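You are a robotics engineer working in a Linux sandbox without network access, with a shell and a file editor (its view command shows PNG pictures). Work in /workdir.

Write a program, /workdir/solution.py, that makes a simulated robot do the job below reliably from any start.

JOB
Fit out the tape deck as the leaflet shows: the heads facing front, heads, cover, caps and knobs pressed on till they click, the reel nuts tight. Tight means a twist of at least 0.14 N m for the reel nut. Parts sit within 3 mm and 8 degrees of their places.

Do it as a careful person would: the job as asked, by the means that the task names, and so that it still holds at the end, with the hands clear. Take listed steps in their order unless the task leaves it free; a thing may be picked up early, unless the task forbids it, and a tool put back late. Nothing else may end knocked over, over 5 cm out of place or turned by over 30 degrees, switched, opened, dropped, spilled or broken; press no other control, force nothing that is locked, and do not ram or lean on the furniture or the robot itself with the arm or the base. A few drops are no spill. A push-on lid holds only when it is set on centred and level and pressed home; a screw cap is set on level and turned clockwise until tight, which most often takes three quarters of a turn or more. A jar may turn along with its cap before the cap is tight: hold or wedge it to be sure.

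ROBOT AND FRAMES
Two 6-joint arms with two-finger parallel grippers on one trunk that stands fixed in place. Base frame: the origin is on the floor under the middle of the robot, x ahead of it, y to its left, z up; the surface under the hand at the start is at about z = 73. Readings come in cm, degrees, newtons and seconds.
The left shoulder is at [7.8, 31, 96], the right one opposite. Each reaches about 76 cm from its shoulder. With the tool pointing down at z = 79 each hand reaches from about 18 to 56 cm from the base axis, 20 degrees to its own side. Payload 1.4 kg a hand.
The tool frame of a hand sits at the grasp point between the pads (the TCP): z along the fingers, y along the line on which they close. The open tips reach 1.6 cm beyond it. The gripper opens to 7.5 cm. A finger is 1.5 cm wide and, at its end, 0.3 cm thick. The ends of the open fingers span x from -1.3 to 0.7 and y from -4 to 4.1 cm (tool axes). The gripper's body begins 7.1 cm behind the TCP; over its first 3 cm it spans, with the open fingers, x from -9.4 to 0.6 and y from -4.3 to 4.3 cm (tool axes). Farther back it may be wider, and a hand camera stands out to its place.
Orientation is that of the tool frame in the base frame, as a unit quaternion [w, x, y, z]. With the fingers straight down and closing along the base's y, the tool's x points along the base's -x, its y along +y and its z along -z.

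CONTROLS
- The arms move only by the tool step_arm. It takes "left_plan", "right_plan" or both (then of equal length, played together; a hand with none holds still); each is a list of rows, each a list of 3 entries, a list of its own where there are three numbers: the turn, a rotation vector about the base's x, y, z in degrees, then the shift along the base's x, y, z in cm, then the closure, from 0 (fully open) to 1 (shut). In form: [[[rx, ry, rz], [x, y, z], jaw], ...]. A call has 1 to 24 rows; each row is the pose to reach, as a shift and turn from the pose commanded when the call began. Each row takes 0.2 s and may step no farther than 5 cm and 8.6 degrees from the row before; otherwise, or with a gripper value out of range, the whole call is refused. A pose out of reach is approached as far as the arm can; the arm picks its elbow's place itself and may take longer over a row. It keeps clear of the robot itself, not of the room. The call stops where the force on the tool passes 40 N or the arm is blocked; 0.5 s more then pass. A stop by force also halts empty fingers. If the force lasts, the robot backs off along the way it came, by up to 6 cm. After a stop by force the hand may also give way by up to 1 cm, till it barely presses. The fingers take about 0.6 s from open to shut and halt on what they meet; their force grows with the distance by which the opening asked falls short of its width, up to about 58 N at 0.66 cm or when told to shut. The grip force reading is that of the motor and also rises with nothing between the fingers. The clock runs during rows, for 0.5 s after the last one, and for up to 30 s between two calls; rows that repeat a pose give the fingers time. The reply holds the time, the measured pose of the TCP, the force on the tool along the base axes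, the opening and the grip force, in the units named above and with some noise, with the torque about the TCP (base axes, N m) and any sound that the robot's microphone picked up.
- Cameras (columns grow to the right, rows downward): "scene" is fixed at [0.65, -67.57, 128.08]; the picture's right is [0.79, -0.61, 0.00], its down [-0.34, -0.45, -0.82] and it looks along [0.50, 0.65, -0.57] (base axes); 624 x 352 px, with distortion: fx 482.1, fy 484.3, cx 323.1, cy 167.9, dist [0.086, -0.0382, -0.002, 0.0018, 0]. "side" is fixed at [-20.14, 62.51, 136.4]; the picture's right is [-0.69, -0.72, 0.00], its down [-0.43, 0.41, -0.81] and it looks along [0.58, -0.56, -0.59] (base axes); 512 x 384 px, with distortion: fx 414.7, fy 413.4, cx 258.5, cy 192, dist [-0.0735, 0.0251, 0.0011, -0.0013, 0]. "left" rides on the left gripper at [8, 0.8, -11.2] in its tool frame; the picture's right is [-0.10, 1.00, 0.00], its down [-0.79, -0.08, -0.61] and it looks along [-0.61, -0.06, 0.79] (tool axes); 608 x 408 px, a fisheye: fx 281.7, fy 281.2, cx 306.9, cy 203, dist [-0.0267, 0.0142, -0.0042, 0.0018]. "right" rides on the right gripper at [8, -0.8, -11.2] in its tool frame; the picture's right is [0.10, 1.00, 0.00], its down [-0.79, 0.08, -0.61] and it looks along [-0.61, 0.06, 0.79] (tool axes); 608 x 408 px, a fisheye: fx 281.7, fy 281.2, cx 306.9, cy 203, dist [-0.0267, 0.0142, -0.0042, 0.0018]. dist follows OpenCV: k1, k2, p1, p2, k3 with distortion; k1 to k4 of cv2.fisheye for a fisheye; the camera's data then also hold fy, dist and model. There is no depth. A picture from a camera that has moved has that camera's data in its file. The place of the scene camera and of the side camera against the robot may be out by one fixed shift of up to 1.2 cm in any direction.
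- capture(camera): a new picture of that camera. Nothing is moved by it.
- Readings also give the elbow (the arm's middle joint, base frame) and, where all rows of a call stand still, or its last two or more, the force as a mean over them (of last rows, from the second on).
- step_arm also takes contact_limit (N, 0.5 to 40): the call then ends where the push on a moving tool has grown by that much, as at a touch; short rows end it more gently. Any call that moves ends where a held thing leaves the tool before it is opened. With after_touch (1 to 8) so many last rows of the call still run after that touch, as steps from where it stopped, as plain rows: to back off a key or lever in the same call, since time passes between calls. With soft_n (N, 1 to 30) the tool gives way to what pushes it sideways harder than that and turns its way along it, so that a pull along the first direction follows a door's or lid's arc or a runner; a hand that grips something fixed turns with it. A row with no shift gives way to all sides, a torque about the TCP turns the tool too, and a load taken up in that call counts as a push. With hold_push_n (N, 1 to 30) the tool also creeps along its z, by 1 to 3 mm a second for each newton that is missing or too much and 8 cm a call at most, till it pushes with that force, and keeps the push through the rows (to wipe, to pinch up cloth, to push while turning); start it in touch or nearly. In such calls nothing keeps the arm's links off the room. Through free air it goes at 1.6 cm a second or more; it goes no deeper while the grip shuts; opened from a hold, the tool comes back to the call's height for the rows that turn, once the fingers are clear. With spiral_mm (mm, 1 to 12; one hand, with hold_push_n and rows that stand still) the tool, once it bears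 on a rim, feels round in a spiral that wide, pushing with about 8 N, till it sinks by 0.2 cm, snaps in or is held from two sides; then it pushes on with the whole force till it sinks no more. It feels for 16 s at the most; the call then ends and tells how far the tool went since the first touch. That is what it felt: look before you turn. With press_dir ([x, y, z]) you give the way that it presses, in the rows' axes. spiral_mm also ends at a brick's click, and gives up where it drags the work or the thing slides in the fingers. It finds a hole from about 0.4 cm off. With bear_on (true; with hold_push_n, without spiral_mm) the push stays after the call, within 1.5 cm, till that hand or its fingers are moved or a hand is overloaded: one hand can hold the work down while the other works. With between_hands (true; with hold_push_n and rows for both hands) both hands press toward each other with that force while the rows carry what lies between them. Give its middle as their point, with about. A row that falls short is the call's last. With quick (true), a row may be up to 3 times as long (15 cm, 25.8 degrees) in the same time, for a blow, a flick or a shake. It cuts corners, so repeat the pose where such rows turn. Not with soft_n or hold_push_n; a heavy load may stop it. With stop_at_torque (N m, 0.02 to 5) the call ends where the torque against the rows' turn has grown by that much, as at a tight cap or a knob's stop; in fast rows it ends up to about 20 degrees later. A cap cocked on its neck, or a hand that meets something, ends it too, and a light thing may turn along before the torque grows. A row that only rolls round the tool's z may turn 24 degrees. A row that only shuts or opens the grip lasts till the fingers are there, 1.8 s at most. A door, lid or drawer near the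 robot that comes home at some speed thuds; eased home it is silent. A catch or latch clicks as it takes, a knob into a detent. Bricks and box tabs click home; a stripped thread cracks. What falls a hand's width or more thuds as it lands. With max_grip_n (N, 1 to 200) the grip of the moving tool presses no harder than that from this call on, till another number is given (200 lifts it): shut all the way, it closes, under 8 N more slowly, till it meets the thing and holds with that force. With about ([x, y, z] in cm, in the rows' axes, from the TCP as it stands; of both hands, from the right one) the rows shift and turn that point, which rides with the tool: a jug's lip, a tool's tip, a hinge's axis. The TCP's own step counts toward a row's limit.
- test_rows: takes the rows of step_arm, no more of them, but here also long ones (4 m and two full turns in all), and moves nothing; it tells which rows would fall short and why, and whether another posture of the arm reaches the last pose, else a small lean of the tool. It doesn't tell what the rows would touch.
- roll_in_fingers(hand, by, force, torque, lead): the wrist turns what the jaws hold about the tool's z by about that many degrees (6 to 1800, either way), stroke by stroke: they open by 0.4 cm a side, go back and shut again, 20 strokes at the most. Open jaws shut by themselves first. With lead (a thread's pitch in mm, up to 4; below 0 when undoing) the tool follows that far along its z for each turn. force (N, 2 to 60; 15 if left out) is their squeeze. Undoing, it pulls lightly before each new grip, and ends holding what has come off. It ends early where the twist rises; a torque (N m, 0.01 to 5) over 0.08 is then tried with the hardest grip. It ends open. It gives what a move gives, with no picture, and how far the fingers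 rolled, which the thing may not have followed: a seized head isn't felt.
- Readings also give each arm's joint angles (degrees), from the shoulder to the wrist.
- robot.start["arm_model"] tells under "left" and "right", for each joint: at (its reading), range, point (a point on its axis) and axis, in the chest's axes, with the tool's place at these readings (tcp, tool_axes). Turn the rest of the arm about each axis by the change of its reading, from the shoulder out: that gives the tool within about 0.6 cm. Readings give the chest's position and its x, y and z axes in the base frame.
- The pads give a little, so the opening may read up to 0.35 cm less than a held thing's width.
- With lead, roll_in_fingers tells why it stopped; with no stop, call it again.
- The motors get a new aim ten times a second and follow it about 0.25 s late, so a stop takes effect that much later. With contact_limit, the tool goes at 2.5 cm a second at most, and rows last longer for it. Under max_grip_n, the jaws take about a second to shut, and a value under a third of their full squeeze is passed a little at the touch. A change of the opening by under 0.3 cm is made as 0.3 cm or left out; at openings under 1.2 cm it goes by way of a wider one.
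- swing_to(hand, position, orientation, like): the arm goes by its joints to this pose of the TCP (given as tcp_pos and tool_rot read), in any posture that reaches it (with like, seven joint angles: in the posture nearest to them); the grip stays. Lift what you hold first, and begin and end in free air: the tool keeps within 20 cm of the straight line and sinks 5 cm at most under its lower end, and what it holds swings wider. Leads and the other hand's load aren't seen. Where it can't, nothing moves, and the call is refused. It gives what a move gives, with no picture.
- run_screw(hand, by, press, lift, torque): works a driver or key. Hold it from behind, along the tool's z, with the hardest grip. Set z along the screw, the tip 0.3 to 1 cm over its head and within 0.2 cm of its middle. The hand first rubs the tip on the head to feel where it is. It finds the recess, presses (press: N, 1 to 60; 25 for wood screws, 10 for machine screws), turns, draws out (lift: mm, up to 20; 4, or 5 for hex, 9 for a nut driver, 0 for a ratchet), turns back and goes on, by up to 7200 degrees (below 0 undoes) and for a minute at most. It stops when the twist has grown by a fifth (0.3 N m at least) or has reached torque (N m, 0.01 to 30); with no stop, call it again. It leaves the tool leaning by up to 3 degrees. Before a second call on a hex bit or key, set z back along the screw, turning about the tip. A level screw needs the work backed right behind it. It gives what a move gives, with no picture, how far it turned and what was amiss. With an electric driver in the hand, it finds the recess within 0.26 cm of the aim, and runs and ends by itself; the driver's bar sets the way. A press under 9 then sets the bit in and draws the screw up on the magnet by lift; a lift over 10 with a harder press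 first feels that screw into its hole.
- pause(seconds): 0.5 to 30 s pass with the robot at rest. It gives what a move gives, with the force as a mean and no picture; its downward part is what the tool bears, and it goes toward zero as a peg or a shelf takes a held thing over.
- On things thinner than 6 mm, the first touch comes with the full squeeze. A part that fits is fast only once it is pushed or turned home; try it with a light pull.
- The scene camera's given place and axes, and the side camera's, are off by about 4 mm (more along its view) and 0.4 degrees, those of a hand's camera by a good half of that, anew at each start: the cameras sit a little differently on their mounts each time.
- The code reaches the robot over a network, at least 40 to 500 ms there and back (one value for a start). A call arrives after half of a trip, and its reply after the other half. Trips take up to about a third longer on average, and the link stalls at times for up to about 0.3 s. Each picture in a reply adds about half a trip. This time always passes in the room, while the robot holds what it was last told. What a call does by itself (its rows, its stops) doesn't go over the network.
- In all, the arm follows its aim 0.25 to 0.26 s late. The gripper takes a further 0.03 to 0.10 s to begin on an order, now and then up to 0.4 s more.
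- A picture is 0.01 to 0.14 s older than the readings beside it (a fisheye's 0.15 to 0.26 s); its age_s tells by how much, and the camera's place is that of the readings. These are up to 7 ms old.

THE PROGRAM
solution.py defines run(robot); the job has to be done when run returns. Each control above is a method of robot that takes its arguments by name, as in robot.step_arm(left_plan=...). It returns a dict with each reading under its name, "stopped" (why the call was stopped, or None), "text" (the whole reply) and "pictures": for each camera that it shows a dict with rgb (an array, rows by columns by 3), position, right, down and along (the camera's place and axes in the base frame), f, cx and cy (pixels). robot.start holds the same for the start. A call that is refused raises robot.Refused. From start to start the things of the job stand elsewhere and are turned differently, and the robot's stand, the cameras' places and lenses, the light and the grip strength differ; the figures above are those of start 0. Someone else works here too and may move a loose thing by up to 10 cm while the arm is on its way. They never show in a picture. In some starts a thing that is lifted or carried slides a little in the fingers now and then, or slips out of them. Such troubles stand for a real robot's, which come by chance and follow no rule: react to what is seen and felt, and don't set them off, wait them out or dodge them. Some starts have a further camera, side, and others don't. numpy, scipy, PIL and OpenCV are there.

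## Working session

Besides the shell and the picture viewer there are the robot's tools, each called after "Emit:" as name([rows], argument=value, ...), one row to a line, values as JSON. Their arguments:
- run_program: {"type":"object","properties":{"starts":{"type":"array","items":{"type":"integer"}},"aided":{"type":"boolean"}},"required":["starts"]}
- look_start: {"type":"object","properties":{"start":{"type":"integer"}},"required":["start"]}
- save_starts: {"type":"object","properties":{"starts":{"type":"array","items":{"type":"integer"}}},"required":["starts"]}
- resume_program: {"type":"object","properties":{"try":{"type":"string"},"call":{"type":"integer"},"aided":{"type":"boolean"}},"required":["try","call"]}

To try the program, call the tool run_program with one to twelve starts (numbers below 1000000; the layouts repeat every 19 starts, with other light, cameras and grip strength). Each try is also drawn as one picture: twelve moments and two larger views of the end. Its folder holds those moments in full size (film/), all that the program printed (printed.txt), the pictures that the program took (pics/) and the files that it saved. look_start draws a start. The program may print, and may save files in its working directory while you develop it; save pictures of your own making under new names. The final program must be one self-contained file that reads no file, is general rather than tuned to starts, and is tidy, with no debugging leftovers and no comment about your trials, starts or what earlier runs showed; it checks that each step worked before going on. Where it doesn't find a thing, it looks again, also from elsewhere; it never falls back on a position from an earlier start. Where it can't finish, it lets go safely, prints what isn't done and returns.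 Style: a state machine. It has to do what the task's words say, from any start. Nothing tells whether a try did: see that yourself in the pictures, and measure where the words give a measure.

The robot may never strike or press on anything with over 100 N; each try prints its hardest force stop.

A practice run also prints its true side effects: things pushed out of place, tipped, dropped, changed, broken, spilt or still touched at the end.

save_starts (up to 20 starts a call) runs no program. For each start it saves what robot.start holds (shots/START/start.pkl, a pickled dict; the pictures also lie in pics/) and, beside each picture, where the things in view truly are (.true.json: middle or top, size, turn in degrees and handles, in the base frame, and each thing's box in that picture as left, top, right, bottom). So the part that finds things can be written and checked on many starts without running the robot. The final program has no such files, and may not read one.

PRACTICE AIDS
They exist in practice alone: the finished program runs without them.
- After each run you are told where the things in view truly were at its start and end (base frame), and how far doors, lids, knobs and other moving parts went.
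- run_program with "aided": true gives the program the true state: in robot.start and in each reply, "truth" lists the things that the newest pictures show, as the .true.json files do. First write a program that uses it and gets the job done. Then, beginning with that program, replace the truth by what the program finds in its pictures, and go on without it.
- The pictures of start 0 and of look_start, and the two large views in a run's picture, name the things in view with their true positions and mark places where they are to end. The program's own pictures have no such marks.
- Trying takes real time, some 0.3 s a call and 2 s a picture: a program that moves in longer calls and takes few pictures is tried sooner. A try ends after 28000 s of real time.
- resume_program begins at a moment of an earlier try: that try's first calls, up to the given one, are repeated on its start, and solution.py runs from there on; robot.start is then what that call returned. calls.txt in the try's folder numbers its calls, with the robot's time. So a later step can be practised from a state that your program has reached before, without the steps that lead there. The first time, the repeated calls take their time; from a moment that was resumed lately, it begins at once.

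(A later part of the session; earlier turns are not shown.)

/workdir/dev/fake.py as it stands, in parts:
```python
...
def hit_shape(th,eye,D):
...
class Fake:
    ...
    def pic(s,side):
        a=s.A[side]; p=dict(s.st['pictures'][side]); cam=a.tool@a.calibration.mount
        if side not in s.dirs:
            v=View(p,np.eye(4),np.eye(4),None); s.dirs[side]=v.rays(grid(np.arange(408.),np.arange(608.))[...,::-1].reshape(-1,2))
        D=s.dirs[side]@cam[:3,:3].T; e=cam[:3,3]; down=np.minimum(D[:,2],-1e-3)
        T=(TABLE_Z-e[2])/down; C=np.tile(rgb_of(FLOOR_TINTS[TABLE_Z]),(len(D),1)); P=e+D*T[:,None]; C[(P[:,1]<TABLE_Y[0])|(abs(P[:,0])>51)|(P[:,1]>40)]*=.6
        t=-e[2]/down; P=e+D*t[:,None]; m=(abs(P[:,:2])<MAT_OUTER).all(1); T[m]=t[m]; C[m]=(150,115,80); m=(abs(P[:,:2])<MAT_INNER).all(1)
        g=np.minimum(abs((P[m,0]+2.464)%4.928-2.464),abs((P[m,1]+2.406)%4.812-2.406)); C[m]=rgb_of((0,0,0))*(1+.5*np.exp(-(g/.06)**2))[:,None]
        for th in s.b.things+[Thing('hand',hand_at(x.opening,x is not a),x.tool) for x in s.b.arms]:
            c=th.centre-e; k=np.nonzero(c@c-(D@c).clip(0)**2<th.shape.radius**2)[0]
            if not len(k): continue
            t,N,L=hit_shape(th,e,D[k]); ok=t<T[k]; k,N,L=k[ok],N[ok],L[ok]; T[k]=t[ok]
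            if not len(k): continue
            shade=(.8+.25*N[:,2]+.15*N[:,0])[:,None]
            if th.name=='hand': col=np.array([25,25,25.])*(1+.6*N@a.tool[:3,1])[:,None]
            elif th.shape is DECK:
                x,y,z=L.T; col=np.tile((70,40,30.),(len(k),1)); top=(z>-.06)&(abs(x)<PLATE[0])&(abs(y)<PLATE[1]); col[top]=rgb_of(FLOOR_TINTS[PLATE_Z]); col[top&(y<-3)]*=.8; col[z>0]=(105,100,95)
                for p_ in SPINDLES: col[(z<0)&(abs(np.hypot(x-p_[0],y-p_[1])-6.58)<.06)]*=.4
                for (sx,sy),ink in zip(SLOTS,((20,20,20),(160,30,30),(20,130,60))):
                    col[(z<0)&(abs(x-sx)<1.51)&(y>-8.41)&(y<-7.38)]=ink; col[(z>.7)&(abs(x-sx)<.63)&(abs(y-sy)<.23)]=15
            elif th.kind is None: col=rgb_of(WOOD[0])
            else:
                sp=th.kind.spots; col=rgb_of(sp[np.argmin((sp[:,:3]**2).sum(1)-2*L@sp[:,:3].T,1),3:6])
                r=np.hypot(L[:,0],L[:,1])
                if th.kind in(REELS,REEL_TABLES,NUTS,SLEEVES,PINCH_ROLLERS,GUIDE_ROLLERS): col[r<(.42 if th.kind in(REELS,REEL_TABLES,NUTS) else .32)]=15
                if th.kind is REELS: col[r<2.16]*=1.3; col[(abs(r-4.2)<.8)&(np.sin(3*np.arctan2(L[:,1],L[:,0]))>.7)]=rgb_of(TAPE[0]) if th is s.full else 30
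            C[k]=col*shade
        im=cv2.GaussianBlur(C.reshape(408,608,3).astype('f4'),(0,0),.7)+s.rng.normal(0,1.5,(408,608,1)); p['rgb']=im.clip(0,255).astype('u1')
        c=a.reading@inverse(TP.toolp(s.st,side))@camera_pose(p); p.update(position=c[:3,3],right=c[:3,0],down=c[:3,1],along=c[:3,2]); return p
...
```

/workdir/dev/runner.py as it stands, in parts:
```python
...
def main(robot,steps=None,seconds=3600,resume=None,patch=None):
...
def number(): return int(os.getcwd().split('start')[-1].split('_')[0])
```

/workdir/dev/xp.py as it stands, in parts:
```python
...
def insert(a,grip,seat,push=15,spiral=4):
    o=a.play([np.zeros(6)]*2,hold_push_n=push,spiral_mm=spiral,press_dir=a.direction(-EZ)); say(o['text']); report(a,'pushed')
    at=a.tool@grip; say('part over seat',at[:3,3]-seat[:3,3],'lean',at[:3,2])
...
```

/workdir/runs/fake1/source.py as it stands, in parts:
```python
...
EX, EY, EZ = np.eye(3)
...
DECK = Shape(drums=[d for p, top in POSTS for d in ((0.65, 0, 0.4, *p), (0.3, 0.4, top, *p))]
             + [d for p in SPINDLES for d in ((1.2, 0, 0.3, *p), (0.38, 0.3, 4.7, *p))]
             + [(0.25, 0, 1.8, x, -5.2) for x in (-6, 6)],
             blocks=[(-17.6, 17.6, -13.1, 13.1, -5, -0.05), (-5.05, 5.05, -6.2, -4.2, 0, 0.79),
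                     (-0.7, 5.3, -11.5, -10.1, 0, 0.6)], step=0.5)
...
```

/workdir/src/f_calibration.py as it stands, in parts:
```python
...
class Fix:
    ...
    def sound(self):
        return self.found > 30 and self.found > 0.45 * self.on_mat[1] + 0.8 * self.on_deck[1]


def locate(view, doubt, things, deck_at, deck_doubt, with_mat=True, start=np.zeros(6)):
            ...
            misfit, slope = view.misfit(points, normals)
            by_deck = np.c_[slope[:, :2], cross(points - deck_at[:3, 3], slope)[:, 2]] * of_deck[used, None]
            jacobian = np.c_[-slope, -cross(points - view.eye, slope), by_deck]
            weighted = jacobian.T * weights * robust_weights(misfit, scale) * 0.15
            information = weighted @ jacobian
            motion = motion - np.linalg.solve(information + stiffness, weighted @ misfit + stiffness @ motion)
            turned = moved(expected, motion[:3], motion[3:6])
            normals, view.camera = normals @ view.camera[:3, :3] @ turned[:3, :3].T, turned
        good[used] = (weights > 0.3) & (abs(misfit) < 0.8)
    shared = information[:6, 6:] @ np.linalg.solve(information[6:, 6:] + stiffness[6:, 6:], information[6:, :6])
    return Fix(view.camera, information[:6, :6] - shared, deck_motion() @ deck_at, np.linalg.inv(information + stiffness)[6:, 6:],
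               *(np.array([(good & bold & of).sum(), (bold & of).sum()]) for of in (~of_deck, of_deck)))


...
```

View /workdir/v/a.png

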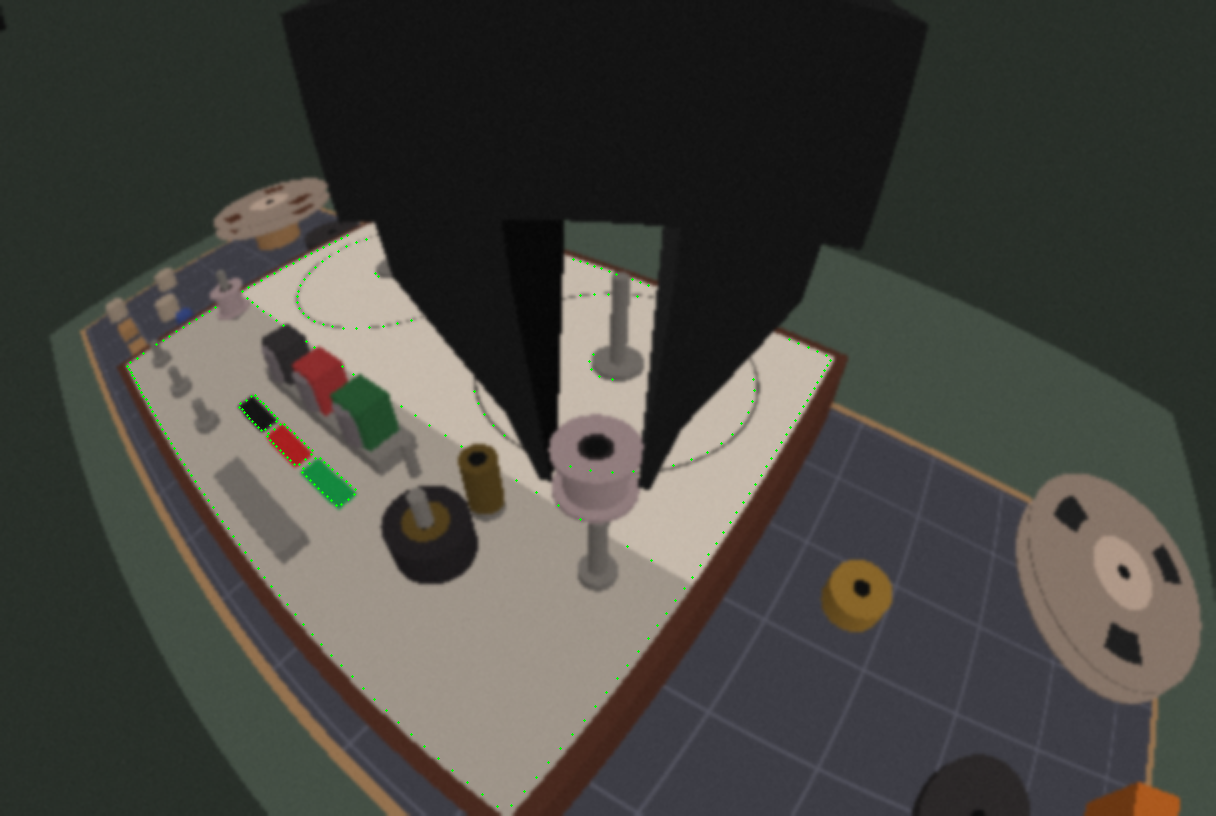

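```bash
cd /workdir; python - <<'EOF'
p='/workdir/src/f_calibration.py'; s=open(p).read()
s=s.replace("return self.found > 30 and self.found > 0.45 * self.on_mat[1] + 0.8 * self.on_deck[1]","return self.found > max(30, 0.45 * self.on_mat[1] + 0.8 * self.on_deck[1]) and self.on_deck[0] > 0.75 * self.on_deck[1] - 15")
s=s.replace("good[used] = (weights > 0.3) & (abs(misfit) < 0.8)","good[used] = (weights > 0.3) & (abs(misfit) < 0.6 + 0.025 * view.focal[0] / range_[used])")
open(p,'w').write(s)
p='/workdir/dev/fake.py'; s=open(p).read()
s=s.replace("t,N,L=hit_shape(th,e,D[k])","t,N,L=hit_shape(th,e-.05*EZ*(th.shape is DECK),D[k])")
open(p,'w').write(s)
EOF
grep -v -e " swing " runs/fake1/log.txt | cut -c1-200 | sed -n '/^ 329 /,/^ 347 /p'
cat > solution.py <<'EOF'
import sys; sys.path.insert(0,'/workdir/dev')
import runner
def run(robot):
    n=runner.number()
    steps={96:lambda s:s[:2], 101:lambda s:s[2:4], 105:lambda s:s[4:6], 95:lambda s:s[6:]}[n]
    runner.main(robot,steps,1500)
EOF
(for n in 1 0 7; do timeout 1400 python dev/fake.py $n > runs/fake$n.out 2>&1; done) > /dev/null 2>&1 &
```

```text
 329 !! TROUBLE Trouble('the cap would not go into its place')
 329 == RECOVER cap of the pinch roller t 350.00
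 332    look left True [74 74] [2 50] [-.00 -.00 .00]
 332    grip [.00 -.00 .00] -0.02 [.33]
 335 FAKE released cap False
 337    look left False [33 33] [1 43] [-.00 -.00 .01]
 337    track [.00 .00 -.00] [.00 .00 .00] 0.00
 337    GONE cap [22.2 -10.7 .76]
 337 == FIND cap of the pinch roller t 359.50
 340    look right False [38 38] [3 98] [-.01 .01 .00]
 342    look right False [52 52] [8 118] [.01 .01 -.00]
 342    found ((cap (22.20 -10.70 0.80) 1.47 0))
 342 == CHOOSE cap of the pinch roller t 370.30
 342 == PLAN cap of the pinch roller t 370.30
 342 plan cap inf ()
 342 !! TROUBLE Trouble('no way was found to take the cap')
 342 == RECOVER cap of the pinch roller t 370.30
 343 == FIND cap of the pinch roller t 371.80
 345    look right False [38 38] [3 97] [-.01 .01 .00]
 347    look right False [52 52] [11 119] [-.00 -.00 -.01]
```

Emit:
run_program(starts=[96,101,105,95])

```text
start 96: the program did not end by itself; ended at 766 s after 542 calls; force stops 0; side effects: none; picture: runs/013_start96/film.png
truly, at the start (base frame, cm): tape deck middle [49.4, 7.7, 78.7], turned -90.0 degrees; reel table middle [59.6, 34.5, 74.7], turned 7.0 degrees; full tape reel middle [57.4, 43.2, 77.7], turned -90.0 degrees; reel table middle [44.7, -23.7, 74.7], turned 119.0 degrees; empty tape reel middle [57.4, -27.8, 77.7], turned -90.0 degrees; guide roller middle [31.7, 46.0, 73.8], turned 113.0 degrees; guide roller middle [37.2, -37.8, 73.8], turned 51.0 degrees; pinch roller middle [45.6, -15.4, 74.7], turned 78.0 degrees; capstan sleeve middle [34.6, -15.0, 75.0], turned 58.0 degrees; reel nut middle [51.9, 30.5, 74.7], turned -90.0 degrees; reel nut middle [51.9, -15.1, 74.7], turned -90.0 degrees; roller cap middle [43.6, 35.1, 74.7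], turned -89.0 degrees; roller cap middle [38.7, -14.5, 74.7], turned -90.0 degrees; roller cap middle [38.7, -20.3, 74.7], turned -90.0 degrees; control knob middle [43.1, 39.9, 74.7], turned 141.0 degrees; control knob middle [44.9, 47.3, 74.7], turned -90.0 degrees
truly, at the end (base frame, cm): tape deck middle [49.4, 7.7, 78.7], turned -90.0 degrees; reel table middle [59.6, 34.5, 74.7], turned 7.0 degrees; full tape reel middle [60.0, 46.5, 76.9], turned -71.0 degrees; reel table middle [44.7, -23.7, 74.7], turned 119.0 degrees; empty tape reel middle [57.4, -27.8, 77.7], turned -90.0 degrees; guide roller middle [31.7, 46.0, 73.8], turned 113.0 degrees; guide roller middle [37.2, -37.8, 73.8], turned 51.0 degrees; pinch roller middle [45.6, -15.4, 74.7], turned 78.0 degrees; capstan sleeve middle [43.1, -0.7, 79.5], turned -151.0 degrees; reel nut middle [51.9, 30.5, 74.7], turned -90.0 degrees; reel nut middle [51.9, -15.1, 74.7], turned -90.0 degrees; roller cap middle [43.6, 35.1, 74.7], turned -89.0 degrees; roller cap middle [38.7, -14.5, 74.7], turned -90.0 degrees; roller cap middle [38.7, -20.3, 74.7], turned -90.0 degrees; control knob middle [43.1, 39.9, 74.7], turned 141.0 degrees; control knob middle [44.9, 47.3, 74.7], turned -90.0 degrees
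WATCHDOG
  File "<frozen runpy>", line 203, in _run_module_as_main
  File "<frozen runpy>", line 88, in _run_code
  File "solution.py", line 6, in run
    runner.main(robot,steps,1500)
  File "/workdir/dev/runner.py", line 50, in main
    try: job.run()
  File "/workdir/src/j_job.py", line 62, in run
    self.state = getattr(self, self.state.value)()
  File "/workdir/dev/runner.py", line 47, in g
    return f(self,*a)
  File "/workdir/src/j_job.py", line 178, in find
    views += [v for place in places for v in self.view_of(place, 24, views if again else ())]
  File "/workdir/src/j_job.py", line 124, in view_of
    return [arm.look()]
  File "/workdir/src/g_arm.py", line 136, in look
    view, bench, calibration = self.picture(), self.bench, self.calibration
  File "/workdir/src/g_arm.py", line 129, in picture
    return View(self.robot.capture(camera=self.side)['pictures'][self.side], tool @ self.calibration.mount, tool, hand_at(self.opening))
  File "/workdir/dev/lib.py", line 29, in call
    o=getattr(s._r,name)(**kw); pickle.dump((name,kw,s._pack(o)),s._f); s._f.flush(); return o
    nap()

start 101: the program did not end by itself; ended at 807 s after 619 calls; force stops 0; side effects: none; picture: runs/013_start101/film.png
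truly, at the start (base frame, cm): tape deck middle [44.4, 7.7, 78.7], turned -90.0 degrees; reel table middle [54.4, 31.2, 74.7], turned -90.0 degrees; full tape reel middle [52.4, 43.2, 77.7], turned -90.0 degrees; reel table middle [54.6, -18.6, 74.7], turned -118.0 degrees; empty tape reel middle [52.4, -27.8, 77.7], turned -90.0 degrees; guide roller middle [46.6, 35.6, 74.7], turned 134.0 degrees; guide roller middle [26.8, -20.5, 73.8], turned 49.0 degrees; pinch roller middle [42.2, -16.4, 74.7], turned 165.0 degrees; capstan sleeve middle [33.5, -27.2, 75.0], turned 160.0 degrees; reel nut middle [46.9, 30.5, 74.7], turned -90.0 degrees; reel nut middle [46.9, -15.1, 74.7], turned -90.0 degrees; roller cap middle [41.8, 35.3, 74.7], turned -86.0 degrees; roller cap middle [33.7, -14.5, 74.7], turned -90.0 degrees; roller cap middle [35.0, -20.3, 74.7], turned -159.0 degrees; control knob middle [41.5, 40.4, 74.7], turned -161.0 degrees; control knob middle [41.4, 48.9, 74.7], turned -34.0 degrees
truly, at the end (base frame, cm): tape deck middle [44.4, 7.6, 78.7], turned -90.0 degrees; reel table middle [54.4, 31.2, 74.7], turned -90.0 degrees; full tape reel middle [52.4, 43.2, 77.7], turned -90.0 degrees; reel table middle [54.6, -18.6, 74.7], turned -118.0 degrees; empty tape reel middle [52.4, -27.8, 77.7], turned -90.0 degrees; guide roller middle [46.6, 35.6, 74.7], turned 134.0 degrees; guide roller middle [26.8, -20.5, 73.8], turned 49.0 degrees; pinch roller middle [45.6, -19.3, 74.7], turned 0.0 degrees; capstan sleeve middle [33.5, -27.2, 75.0], turned 160.0 degrees; reel nut middle [46.9, 30.5, 74.7], turned -90.0 degrees; reel nut middle [46.9, -15.1, 74.7], turned -90.0 degrees; roller cap middle [41.8, 35.3, 74.7], turned -86.0 degrees; roller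 cap middle [33.7, -14.5, 74.7], turned -90.0 degrees; roller cap middle [35.0, -20.3, 74.7], turned -159.0 degrees; control knob middle [41.5, 40.4, 74.7], turned -161.0 degrees; control knob middle [41.4, 48.9, 74.7], turned -34.0 degrees
WATCHDOG
  File "<frozen runpy>", line 203, in _run_module_as_main
  File "<frozen runpy>", line 88, in _run_code
  File "solution.py", line 6, in run
    runner.main(robot,steps,1500)
  File "/workdir/dev/runner.py", line 50, in main
    try: job.run()
  File "/workdir/src/j_job.py", line 62, in run
    self.state = getattr(self, self.state.value)()
  File "/workdir/dev/runner.py", line 47, in g
    return f(self,*a)
  File "/workdir/src/j_job.py", line 178, in find
    views += [v for place in places for v in self.view_of(place, 24, views if again else ())]
  File "/workdir/src/j_job.py", line 123, in view_of
    self.travel(arm, tool)
  File "/workdir/src/j_job.py", line 91, in travel
    self.swing(arm, tool)
  File "/workdir/src/j_job.py", line 99, in swing
    arrived = arm.swing(way)
  File "/workdir/src/g_arm.py", line 106, in swing
    return self.follow(path, self.reading)
  File "/workdir/src/g_arm.py", line 76, in follow
    reply = self.play(rows[:count], **options)
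  File "/workdir/src/g_arm.py", line 67, in play
    self.note(self.robot.step_arm(**{f'{self.side}_plan': plan}, **options))
  File "/workdir/dev/lib.py", line 29, in call
    o=getattr(s._r,name)(**kw); pickle.dump((name,kw,s._pack(o)),s._f); s._f.flush(); return o
    nap()

start 105: the program ran to its end; ended at 207 s after 142 calls; force stops 0; side effects: none; picture: runs/013_start105/film.png
truly, at the start (base frame, cm): tape deck middle [47.4, -1.8, 78.7], turned -90.0 degrees; reel table middle [57.6, 21.6, 74.7], turned -90.0 degrees; full tape reel middle [55.7, 33.7, 77.7], turned -90.0 degrees; reel table middle [59.7, -28.6, 74.7], turned -168.0 degrees; empty tape reel middle [55.1, -37.3, 77.7], turned -90.0 degrees; guide roller middle [47.0, 33.9, 74.7], turned 9.0 degrees; guide roller middle [45.4, -48.3, 73.8], turned -134.0 degrees; pinch roller middle [37.5, -37.1, 74.7], turned -22.0 degrees; capstan sleeve middle [45.9, -28.4, 75.0], turned 81.0 degrees; reel nut middle [50.1, 21.0, 74.7], turned -90.0 degrees; reel nut middle [49.6, -25.9, 74.7], turned -178.0 degrees; roller cap middle [43.1, 26.3, 74.7], turned -90.0 degrees; roller cap middle [36.5, -23.9, 74.7], turned -90.0 degrees; roller cap middle [37.5, -31.5, 74.7], turned -146.0 degrees; control knob middle [41.2, 33.7, 74.7], turned 98.0 degrees; control knob middle [41.5, 39.4, 74.7], turned 104.0 degrees
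truly, at the end (base frame, cm): tape deck middle [47.4, -1.8, 78.7], turned -90.0 degrees; reel table middle [57.6, 21.7, 74.7], turned -90.0 degrees; full tape reel middle [55.7, 33.7, 77.7], turned -90.0 degrees; reel table middle [59.7, -28.6, 74.7], turned -168.0 degrees; empty tape reel middle [55.1, -37.3, 77.7], turned -90.0 degrees; guide roller middle [47.0, 33.9, 74.7], turned 9.0 degrees; guide roller middle [37.2, 3.3, 80.1], turned -40.0 degrees; pinch roller middle [37.5, -37.1, 74.7], turned -22.0 degrees; capstan sleeve middle [45.9, -28.4, 75.0], turned 81.0 degrees; reel nut middle [50.1, 21.0, 74.7], turned -90.0 degrees; reel nut middle [49.6, -25.9, 74.7], turned -178.0 degrees; roller cap middle [43.1, 26.3, 74.7], turned -90.0 degrees; roller cap middle [36.5, -23.9, 74.7], turned -90.0 degrees; roller cap middle [37.6, -31.5, 74.7], turned -146.0 degrees; control knob middle [41.2, 33.7, 74.7], turned 98.0 degrees; control knob middle [41.5, 39.4, 74.7], turned 104.0 degrees
The knob 1 would not go all the way down.
Not done: knob 1, knob 2, knob 3. The last trouble: the top of the knob is out of reach.
real 384 cpu 22 calls 142

start 95: the program ran to its end; ended at 203 s after 113 calls; force stops 0; side effects: none; picture: runs/013_start95/film.png
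truly, at the start (base frame, cm): tape deck middle [44.4, 7.7, 78.7], turned -90.0 degrees; reel table middle [54.4, 31.2, 74.7], turned -90.0 degrees; full tape reel middle [52.4, 43.2, 77.7], turned -90.0 degrees; reel table middle [45.9, -20.8, 74.7], turned 85.0 degrees; empty tape reel middle [52.4, -27.8, 77.7], turned -90.0 degrees; guide roller middle [47.4, 35.3, 74.7], turned 56.0 degrees; guide roller middle [27.7, -22.9, 74.2], turned -114.0 degrees; pinch roller middle [53.2, -15.5, 74.7], turned 0.0 degrees; capstan sleeve middle [38.7, -16.6, 75.0], turned 85.0 degrees; reel nut middle [46.9, 30.5, 74.7], turned -90.0 degrees; reel nut middle [46.9, -15.1, 74.7], turned -90.0 degrees; roller cap middle [39.9, 35.7, 74.7], turned -90.0 degrees; roller cap middle [33.7, -14.5, 74.7], turned -90.0 degrees; roller cap middle [33.7, -20.3, 74.7], turned -90.0 degrees; control knob middle [39.9, 41.5, 74.7], turned -90.0 degrees; control knob middle [39.9, 47.3, 74.7], turned -90.0 degrees
truly, at the end (base frame, cm): tape deck middle [44.4, 7.7, 78.7], turned -90.0 degrees; reel table middle [49.3, 16.3, 80.0], turned -107.0 degrees; full tape reel middle [52.4, 43.2, 77.7], turned -90.0 degrees; reel table middle [49.4, -0.8, 80.0], turned 147.0 degrees; empty tape reel middle [52.4, -27.8, 77.7], turned -90.0 degrees; guide roller middle [47.4, 35.3, 74.7], turned 56.0 degrees; guide roller middle [27.7, -22.9, 74.2], turned -114.0 degrees; pinch roller middle [53.2, -15.5, 74.7], turned 0.0 degrees; capstan sleeve middle [38.7, -16.6, 75.0], turned 85.0 degrees; reel nut middle [46.9, 30.5, 74.7], turned -90.0 degrees; reel nut middle [46.9, -15.1, 74.7], turned -90.0 degrees; roller cap middle [39.9, 35.7, 74.7], turned -90.0 degrees; roller cap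 middle [33.7, -14.5, 74.7], turned -90.0 degrees; roller cap middle [33.7, -20.3, 74.7], turned -90.0 degrees; control knob middle [39.9, 41.5, 74.7], turned -90.0 degrees; control knob middle [39.9, 47.3, 74.7], turned -90.0 degrees
Not done: full reel, empty reel, left reel nut, right reel nut. The last trouble: no way was found to take the reel.
real 303 cpu 44 calls 113
```

```bash
cd /workdir; cat runs/fake[017].out; grep -v -e " swing " runs/013_start96/log.txt | cut -c1-1200 | head -150
```

```text
The record head would not go all the way down.
Not done: erase head, record head, play head, capstan sleeve, pinch roller, left guide roller, right guide roller, cap of the pinch roller, cap of the left guide roller, cap of the right guide roller, head cover, knob 1, knob 2, knob 3, left reel table, right reel table, full reel, empty reel, left reel nut, right reel nut. 
real 37 cpu 34 calls 89
robot time 118.2000000000004
Not done: left guide roller, right guide roller, cap of the pinch roller, cap of the left guide roller, cap of the right guide roller, head cover, knob 1, knob 2, knob 3, left reel table, right reel table, full reel, empty reel, left reel nut, right reel nut. The last trouble: the guide roller would not go into its place.
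real 246 cpu 207 calls 891
robot time 889.2000000000088
Not done: right guide roller, cap of the pinch roller, cap of the left guide roller, cap of the right guide roller, head cover, knob 1, knob 2, knob 3, left reel table, right reel table, full reel, empty reel, left reel nut, right reel nut. The last trouble: the guide roller would not go into its place.
real 304 cpu 263 calls 874
robot time 933.6000000000115
   0 == ORIENT None t 0.00
   5    look left True [122 125] [315 320] [-.03 -.10 -.10]
   9    look right True [99 157] [249 256] [.00 -.00 .07]
   9 == FIND None t 11.60
  11    look right True [80 87] [216 223] [-.14 1.6 .39]
  13    look right True [125 203] [212 214] [.10 .09 .01]
  15    look right True [139 166] [130 135] [.20 -.05 -.01]
  17    look right True [157 198] [66 70] [-.05 -.14 -.03]
  19    look right True [64 111] [238 248] [-.05 -.13 -.01]
  22    look left True [132 193] [193 195] [.05 .25 .06]
  24    look left True [165 185] [262 266] [-.25 .01 -.07]
  26    look left True [117 159] [198 204] [.02 .07 .03]
  28    look left True [85 131] [40 40] [.02 .02 .17]
  30    look left True [71 123] [117 124] [.10 .02 .04]
  30    found ((reel (-35.50 8.00 3.80) 1.49 0) (reel (35.50 8.00 3.80) 1.43 0) (cover (40.20 -7.50 1.60) 1.40 0) (reel table (-26.80 10.10 0.80) 1.51 0) (reel table (31.40 -4.70 0.80) 1.45 0) (reel nut (-22.80 2.50 0.80) 1.44 0) (reel nut (22.80 2.50 0.80) 1.38 0) (cap (-27.40 -5.80 0.80) 1.42 0) (cap (28.00 -10.70 0.80) 1.32 0) (cap (22.20 -10.70 0.80) 1.32 0) (pinch roller (23.10 -3.80 0.80) 1.42 0) (knob (-39.60 -4.50 0.80) 1.43 0) (knob (-32.20 -6.30 0.80) 1.29 0) (knob (-39.60 -10.70 0.80) 1.23 0) (play head (-33.80 -10.90 1.70) 1.10 0) (record head (-28.00 -10.90 1.70) 1.13 0) (erase head (-40.70 11.00 1.70) 0.87 0) (capstan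 sleeve (22.70 -14.80 1.10) 1.14 0) (guide roller (45.50 -12.10 -0.10) 1.54 0) (guide roller (-38.30 -17.70 -0.10) 1.34 0))
  30    tape (([-35.5 8.0 3.8] 0.24) ([35.5 8.0 3.8] 0.01))
  30 == CHOOSE None t 40.70
  30 == PLAN erase head t 40.70
  30 plan erase head inf ()
  30 !! TROUBLE Trouble('no way was found to take the erase head')
  30 == RECOVER erase head t 40.70
  31 == FIND erase head t 53.40
  33    look left True [176 182] [36 36] [-.02 -.06 -.08]
  35    look left True [62 63] [128 130] [-.09 .01 .03]
  35    found ((erase head (-41.80 12.60 1.00) 0.76 86) (holder (-41.50 13.70 -0.40) 0.51 0))
  37    look left True [93 97] [23 23] [-.00 -.04 -.03]
  39    look left False [9 11] [0 0] [-.00 .04 .06]
  39    closer erase head 0.80 ([-40.4 12.5 .98] 90.00)
  39 == CHOOSE erase head t 77.80
  39 == PLAN erase head t 77.80
  39 plan erase head 15.60 ((left 2.61 h148 t30 c4.8 [-40.  13.] h90 t30 c0.0 [-13.   2.]) (left 1.97 h180 t-30 c0.5 [-13.   2.] h-0 t60 c0.1 ))
  39 == PICK erase head t 77.80
  41    look left False [20 24] [0 0] [-.07 -.04 .07]
  41    track [.00 .00 .00] [.00 .00 .00] 0.00
  41    GONE erase head [-40.4 12.5 .98]
  41 == FIND erase head t 84.90
  43    look left True [170 173] [30 30] [-.05 -.04 -.00]
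  45    look left True [129 131] [176 179] [.00 -.01 -.02]
  45    found ((erase head (-41.80 11.60 1.70) 0.80 0) (holder (-42.10 13.70 -0.40) 0.66 0))
  47    look left True [122 127] [25 25] [.04 .00 -.03]
  49    look left False [19 20] [0 0] [-.01 .01 .02]
  49    closer erase head 0.80 ([-40.8 13.1 .99] 90.00)
  49 == CHOOSE erase head t 108.80
  49 == PLAN erase head t 108.80
  49 plan erase head 15.90 ((left 2.61 h84 t30 c4.9 [-40.  13.] h90 t30 c0.0 [-13.   2.]) (left 1.96 h180 t-40 c0.3 [-13.   2.] h90 t50 c0.4 ))
  49 == PICK erase head t 108.80
  51    look left True [34 37] [39 39] [.11 .05 .08]
  51    track [-.90 -.91 .01] [-.00 .00 -.25] 0.43
  51 == PLAN erase head t 117.10
  51 plan erase head 16.20 ((left 2.61 h84 t30 c5.1 [-41.  12.] h90 t30 c0.0 [-13.   2.]) (left 1.96 h180 t-40 c0.3 [-13.   2.] h90 t50 c0.4 ))
  51 == PICK erase head t 117.10
  53    look left True [11 29] [41 43] [.00 -.00 -.03]
  53    track [-.08 -.48 -.00] [-.00 .00 1.5] 0.63
  56    down [-.53 1.1 .79] [1.5 -6.4 5.3] None
  58 !! TROUBLE Trouble('the fingers did not get hold of the erase head')
  58 == RECOVER erase head t 129.00
  59 == FIND erase head t 130.10
  61    look left True [154 182] [31 31] [.10 -.01 -.05]
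  63    look left True [43 60] [72 75] [-.20 -.04 .11]
  63    found ((erase head (-41.70 4.20 1.00) 0.55 89))
  65    look left True [17 35] [113 119] [.04 -.04 -.02]
  67    look left True [76 76] [0 0] [-.01 -.14 .07]
  67    closer erase head 0.71 ([-41.8 4.5 .98] 84.26)
  67 == CHOOSE erase head t 152.00
  67 == PLAN erase head t 152.00
  67 plan erase head 19.40 ((left 1.97 h180 t24 c4.9 [-42.   4.] h30 t30 c0.0 [14. -9.]) (right 1.97 h-150 t-40 c0.7 [14. -9.] h180 t50 c4.6 ))
  67 == PICK erase head t 152.00
  69    look left True [64 65] [0 0] [.02 -.02 -.02]
  69    track [.00 .00 .00] [.00 .00 .00] 0.00
  69    GONE erase head [-41.8 4.5 .98]
  69 == FIND erase head t 162.80
  71    look left True [72 92] [37 37] [-.07 -.03 -.00]
  73    look left True [98 98] [0 0] [-.04 -.10 .05]
  73    found ((erase head (-36.90 -15.40 1.70) 0.70 0) (holder (-43.70 8.70 0.50) 0.59 0))
  75    look left True [120 121] [68 79] [.16 -.08 -.13]
  77    look left True [84 92] [0 0] [.02 .11 -.04]
  77    closer erase head 0.39 ([-37.0 -16.5 .98] 90.00)
  79    look left True [44 44] [232 238] [-.09 .07 -.05]
  82    look right True [127 127] [181 223] [-.03 .06 .01]
  84    look right False [141 141] [36 139] [.15 .07 -.05]
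  86    look right True [148 148] [54 91] [.03 -.11 .05]
  88    look right False [46 47] [57 251] [-.00 .03 -.10]
  90    look right False [68 68] [34 237] [.01 -.03 -.03]
  90    found ((erase head (-22.20 -10.90 1.70) 0.89 0))
  90 == CHOOSE erase head t 208.50
  90 == PLAN erase head t 208.50
  90 plan erase head 3.10 ((left 1.96 h91 t-0 c0.2 [-22. -11.] h90 t-0 c0.3 ))
  90 == PICK erase head t 208.50
  93    look left False [140 141] [55 254] [.01 .00 .00]
  93    track [-.02 .11 -.01] [.00 .00 -1.1] 1.07
  95    down [-.05 -.13 .04] [-.20 1.2 1.1] None
  96    shut 1.89 1.96 [-.01 -.14 .04]
  97    grip [.02 -.00 .00] -0.15 [.48]
  98 == ENTER erase head t 221.90
 100    look left False [196 204] [53 283] [.01 .04 .00]
 100    grip [-.01 -.00 .01] -0.14 [.55]
 103    start [-.18 -.21 1.1]
 104    swept [.13 .06 .65] [-4.6 -7.7 1.6]
 105    righted [-.12 .08 .26] [.09 .39 .29] [-1.1 -3.0 7.4] 
 106    pressed [-.12 .07 .14] [-.03 .28 .40] [2.0 2.0 12.4] 
 106 == PRESS erase head t 234.20
 107    press 14 [-.09 .05 -.15] [-.03 .16 .40] [2.0 2.4 12.9] snap None
 108 == RELEASE erase head t 236.20
 110 == CHECK erase head t 239.00
 111    look left False [214 221] [63 284] [.02 .01 -.04]
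 111    height [.00 .00 .28] [.28 .31 -.00] 0.75
 111 == PUSH_HOME erase head t 239.00
 114    look left False [88 97] [60 273] [-.02 .08 -.00]
 116    pushed [-.10 -.22 -.70] [-1.5 -1.6 25.6] snap
 118 == CHECK erase head t 251.30
 119    look left False [85 85] [51 281] [.01 .05 .05]
 119    height [.00 .00 -.05] [.41 .17 .00] 0.95
 119 == CHOOSE erase head t 251.30
 119 == PLAN record head t 251.30
 119 plan record head 3.90 ((left 1.97 h2 t10 c0.1 [-28. -11.] h-0 t10 c0.3 ))
 119 == PICK record head t 251.30
 121    look left False [69 71] [15 70] [.05 -.02 .06]
 121    track [-.21 .08 .00] [.00 .00 -1.2] 0.85
 124    down [.11 .13 .14] [-1.1 -.03 1.7] None
 126    shut 1.89 1.97 [-.07 .05 -.02]
 127    grip [-.03 -.01 -.01] 0.30 [.55]
 128 == ENTER record head t 262.90
 130    look left False [14 14] [54 175] [-.04 .20 -.21]
 130    grip [.01 -.00 .00] 0.24 [.48]
 133    start [.21 -.39 .86]
 134    swept [-.24 .31 .66] [-1.2 -4.8 1.3]
 135    righted [.14 .11 .41] [.11 -.60 -.27] [2.3 5.7 7.2] 
 136    pressed [.08 .03 .08] [-.05 -.59 -.20] [-1.2 -1.1 13.5] 
 136 == PRESS record head t 274.90
 137    press 14 [.08 .06 -.19] [.02 -.68 -.11] [.40 -.12 11.9] snap None
 138 == RELEASE record head t 276.90
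 140 == CHECK record head t 279.20
 141    look left False [16 16] [49 192] [-.09 .25 -.22]
 141    height [-.00 -.00 -.04] [-.53 .24 .00] 0.74
 141 == CHOOSE record head t 279.20
 141 == PLAN play head t 279.20
 141 plan play head 4.10 ((left 1.96 h88 t10 c0.0 [-34. -11.] h90 t10 c1.0 ))
 141 == PICK play head t 279.20
 143    look left False [113 113] [54 206] [.03 .02 .00]
 143    track [-.04 .00 -.01] [.00 .00 1.3] 1.11
 146    down [.14 -.01 .14] [-.10 -.32 1.2] None
 148    shut 1.92 1.96 [.06 -.07 -.14]
 149    grip [-.03 .00 .00] 0.19 [.35]
 150 == ENTER play head t 292.00
 152    look left False [95 98] [53 277] [-.05 .05 .01]
 152    grip [-.00 .00 .01] 0.11 [.47]
 155    start [-.10 .36 1.2]
 156    swept [.01 -.06 .53] [-2.4 1.4 3.8]
 157    righted [-.24 .04 .38] [.54 .59 .47] [-1.5 -3.9 12.4] 
 158    pressed [-.21 -.03 .28] [-.26 .75 .03] [.50 .28 22.7] 
```

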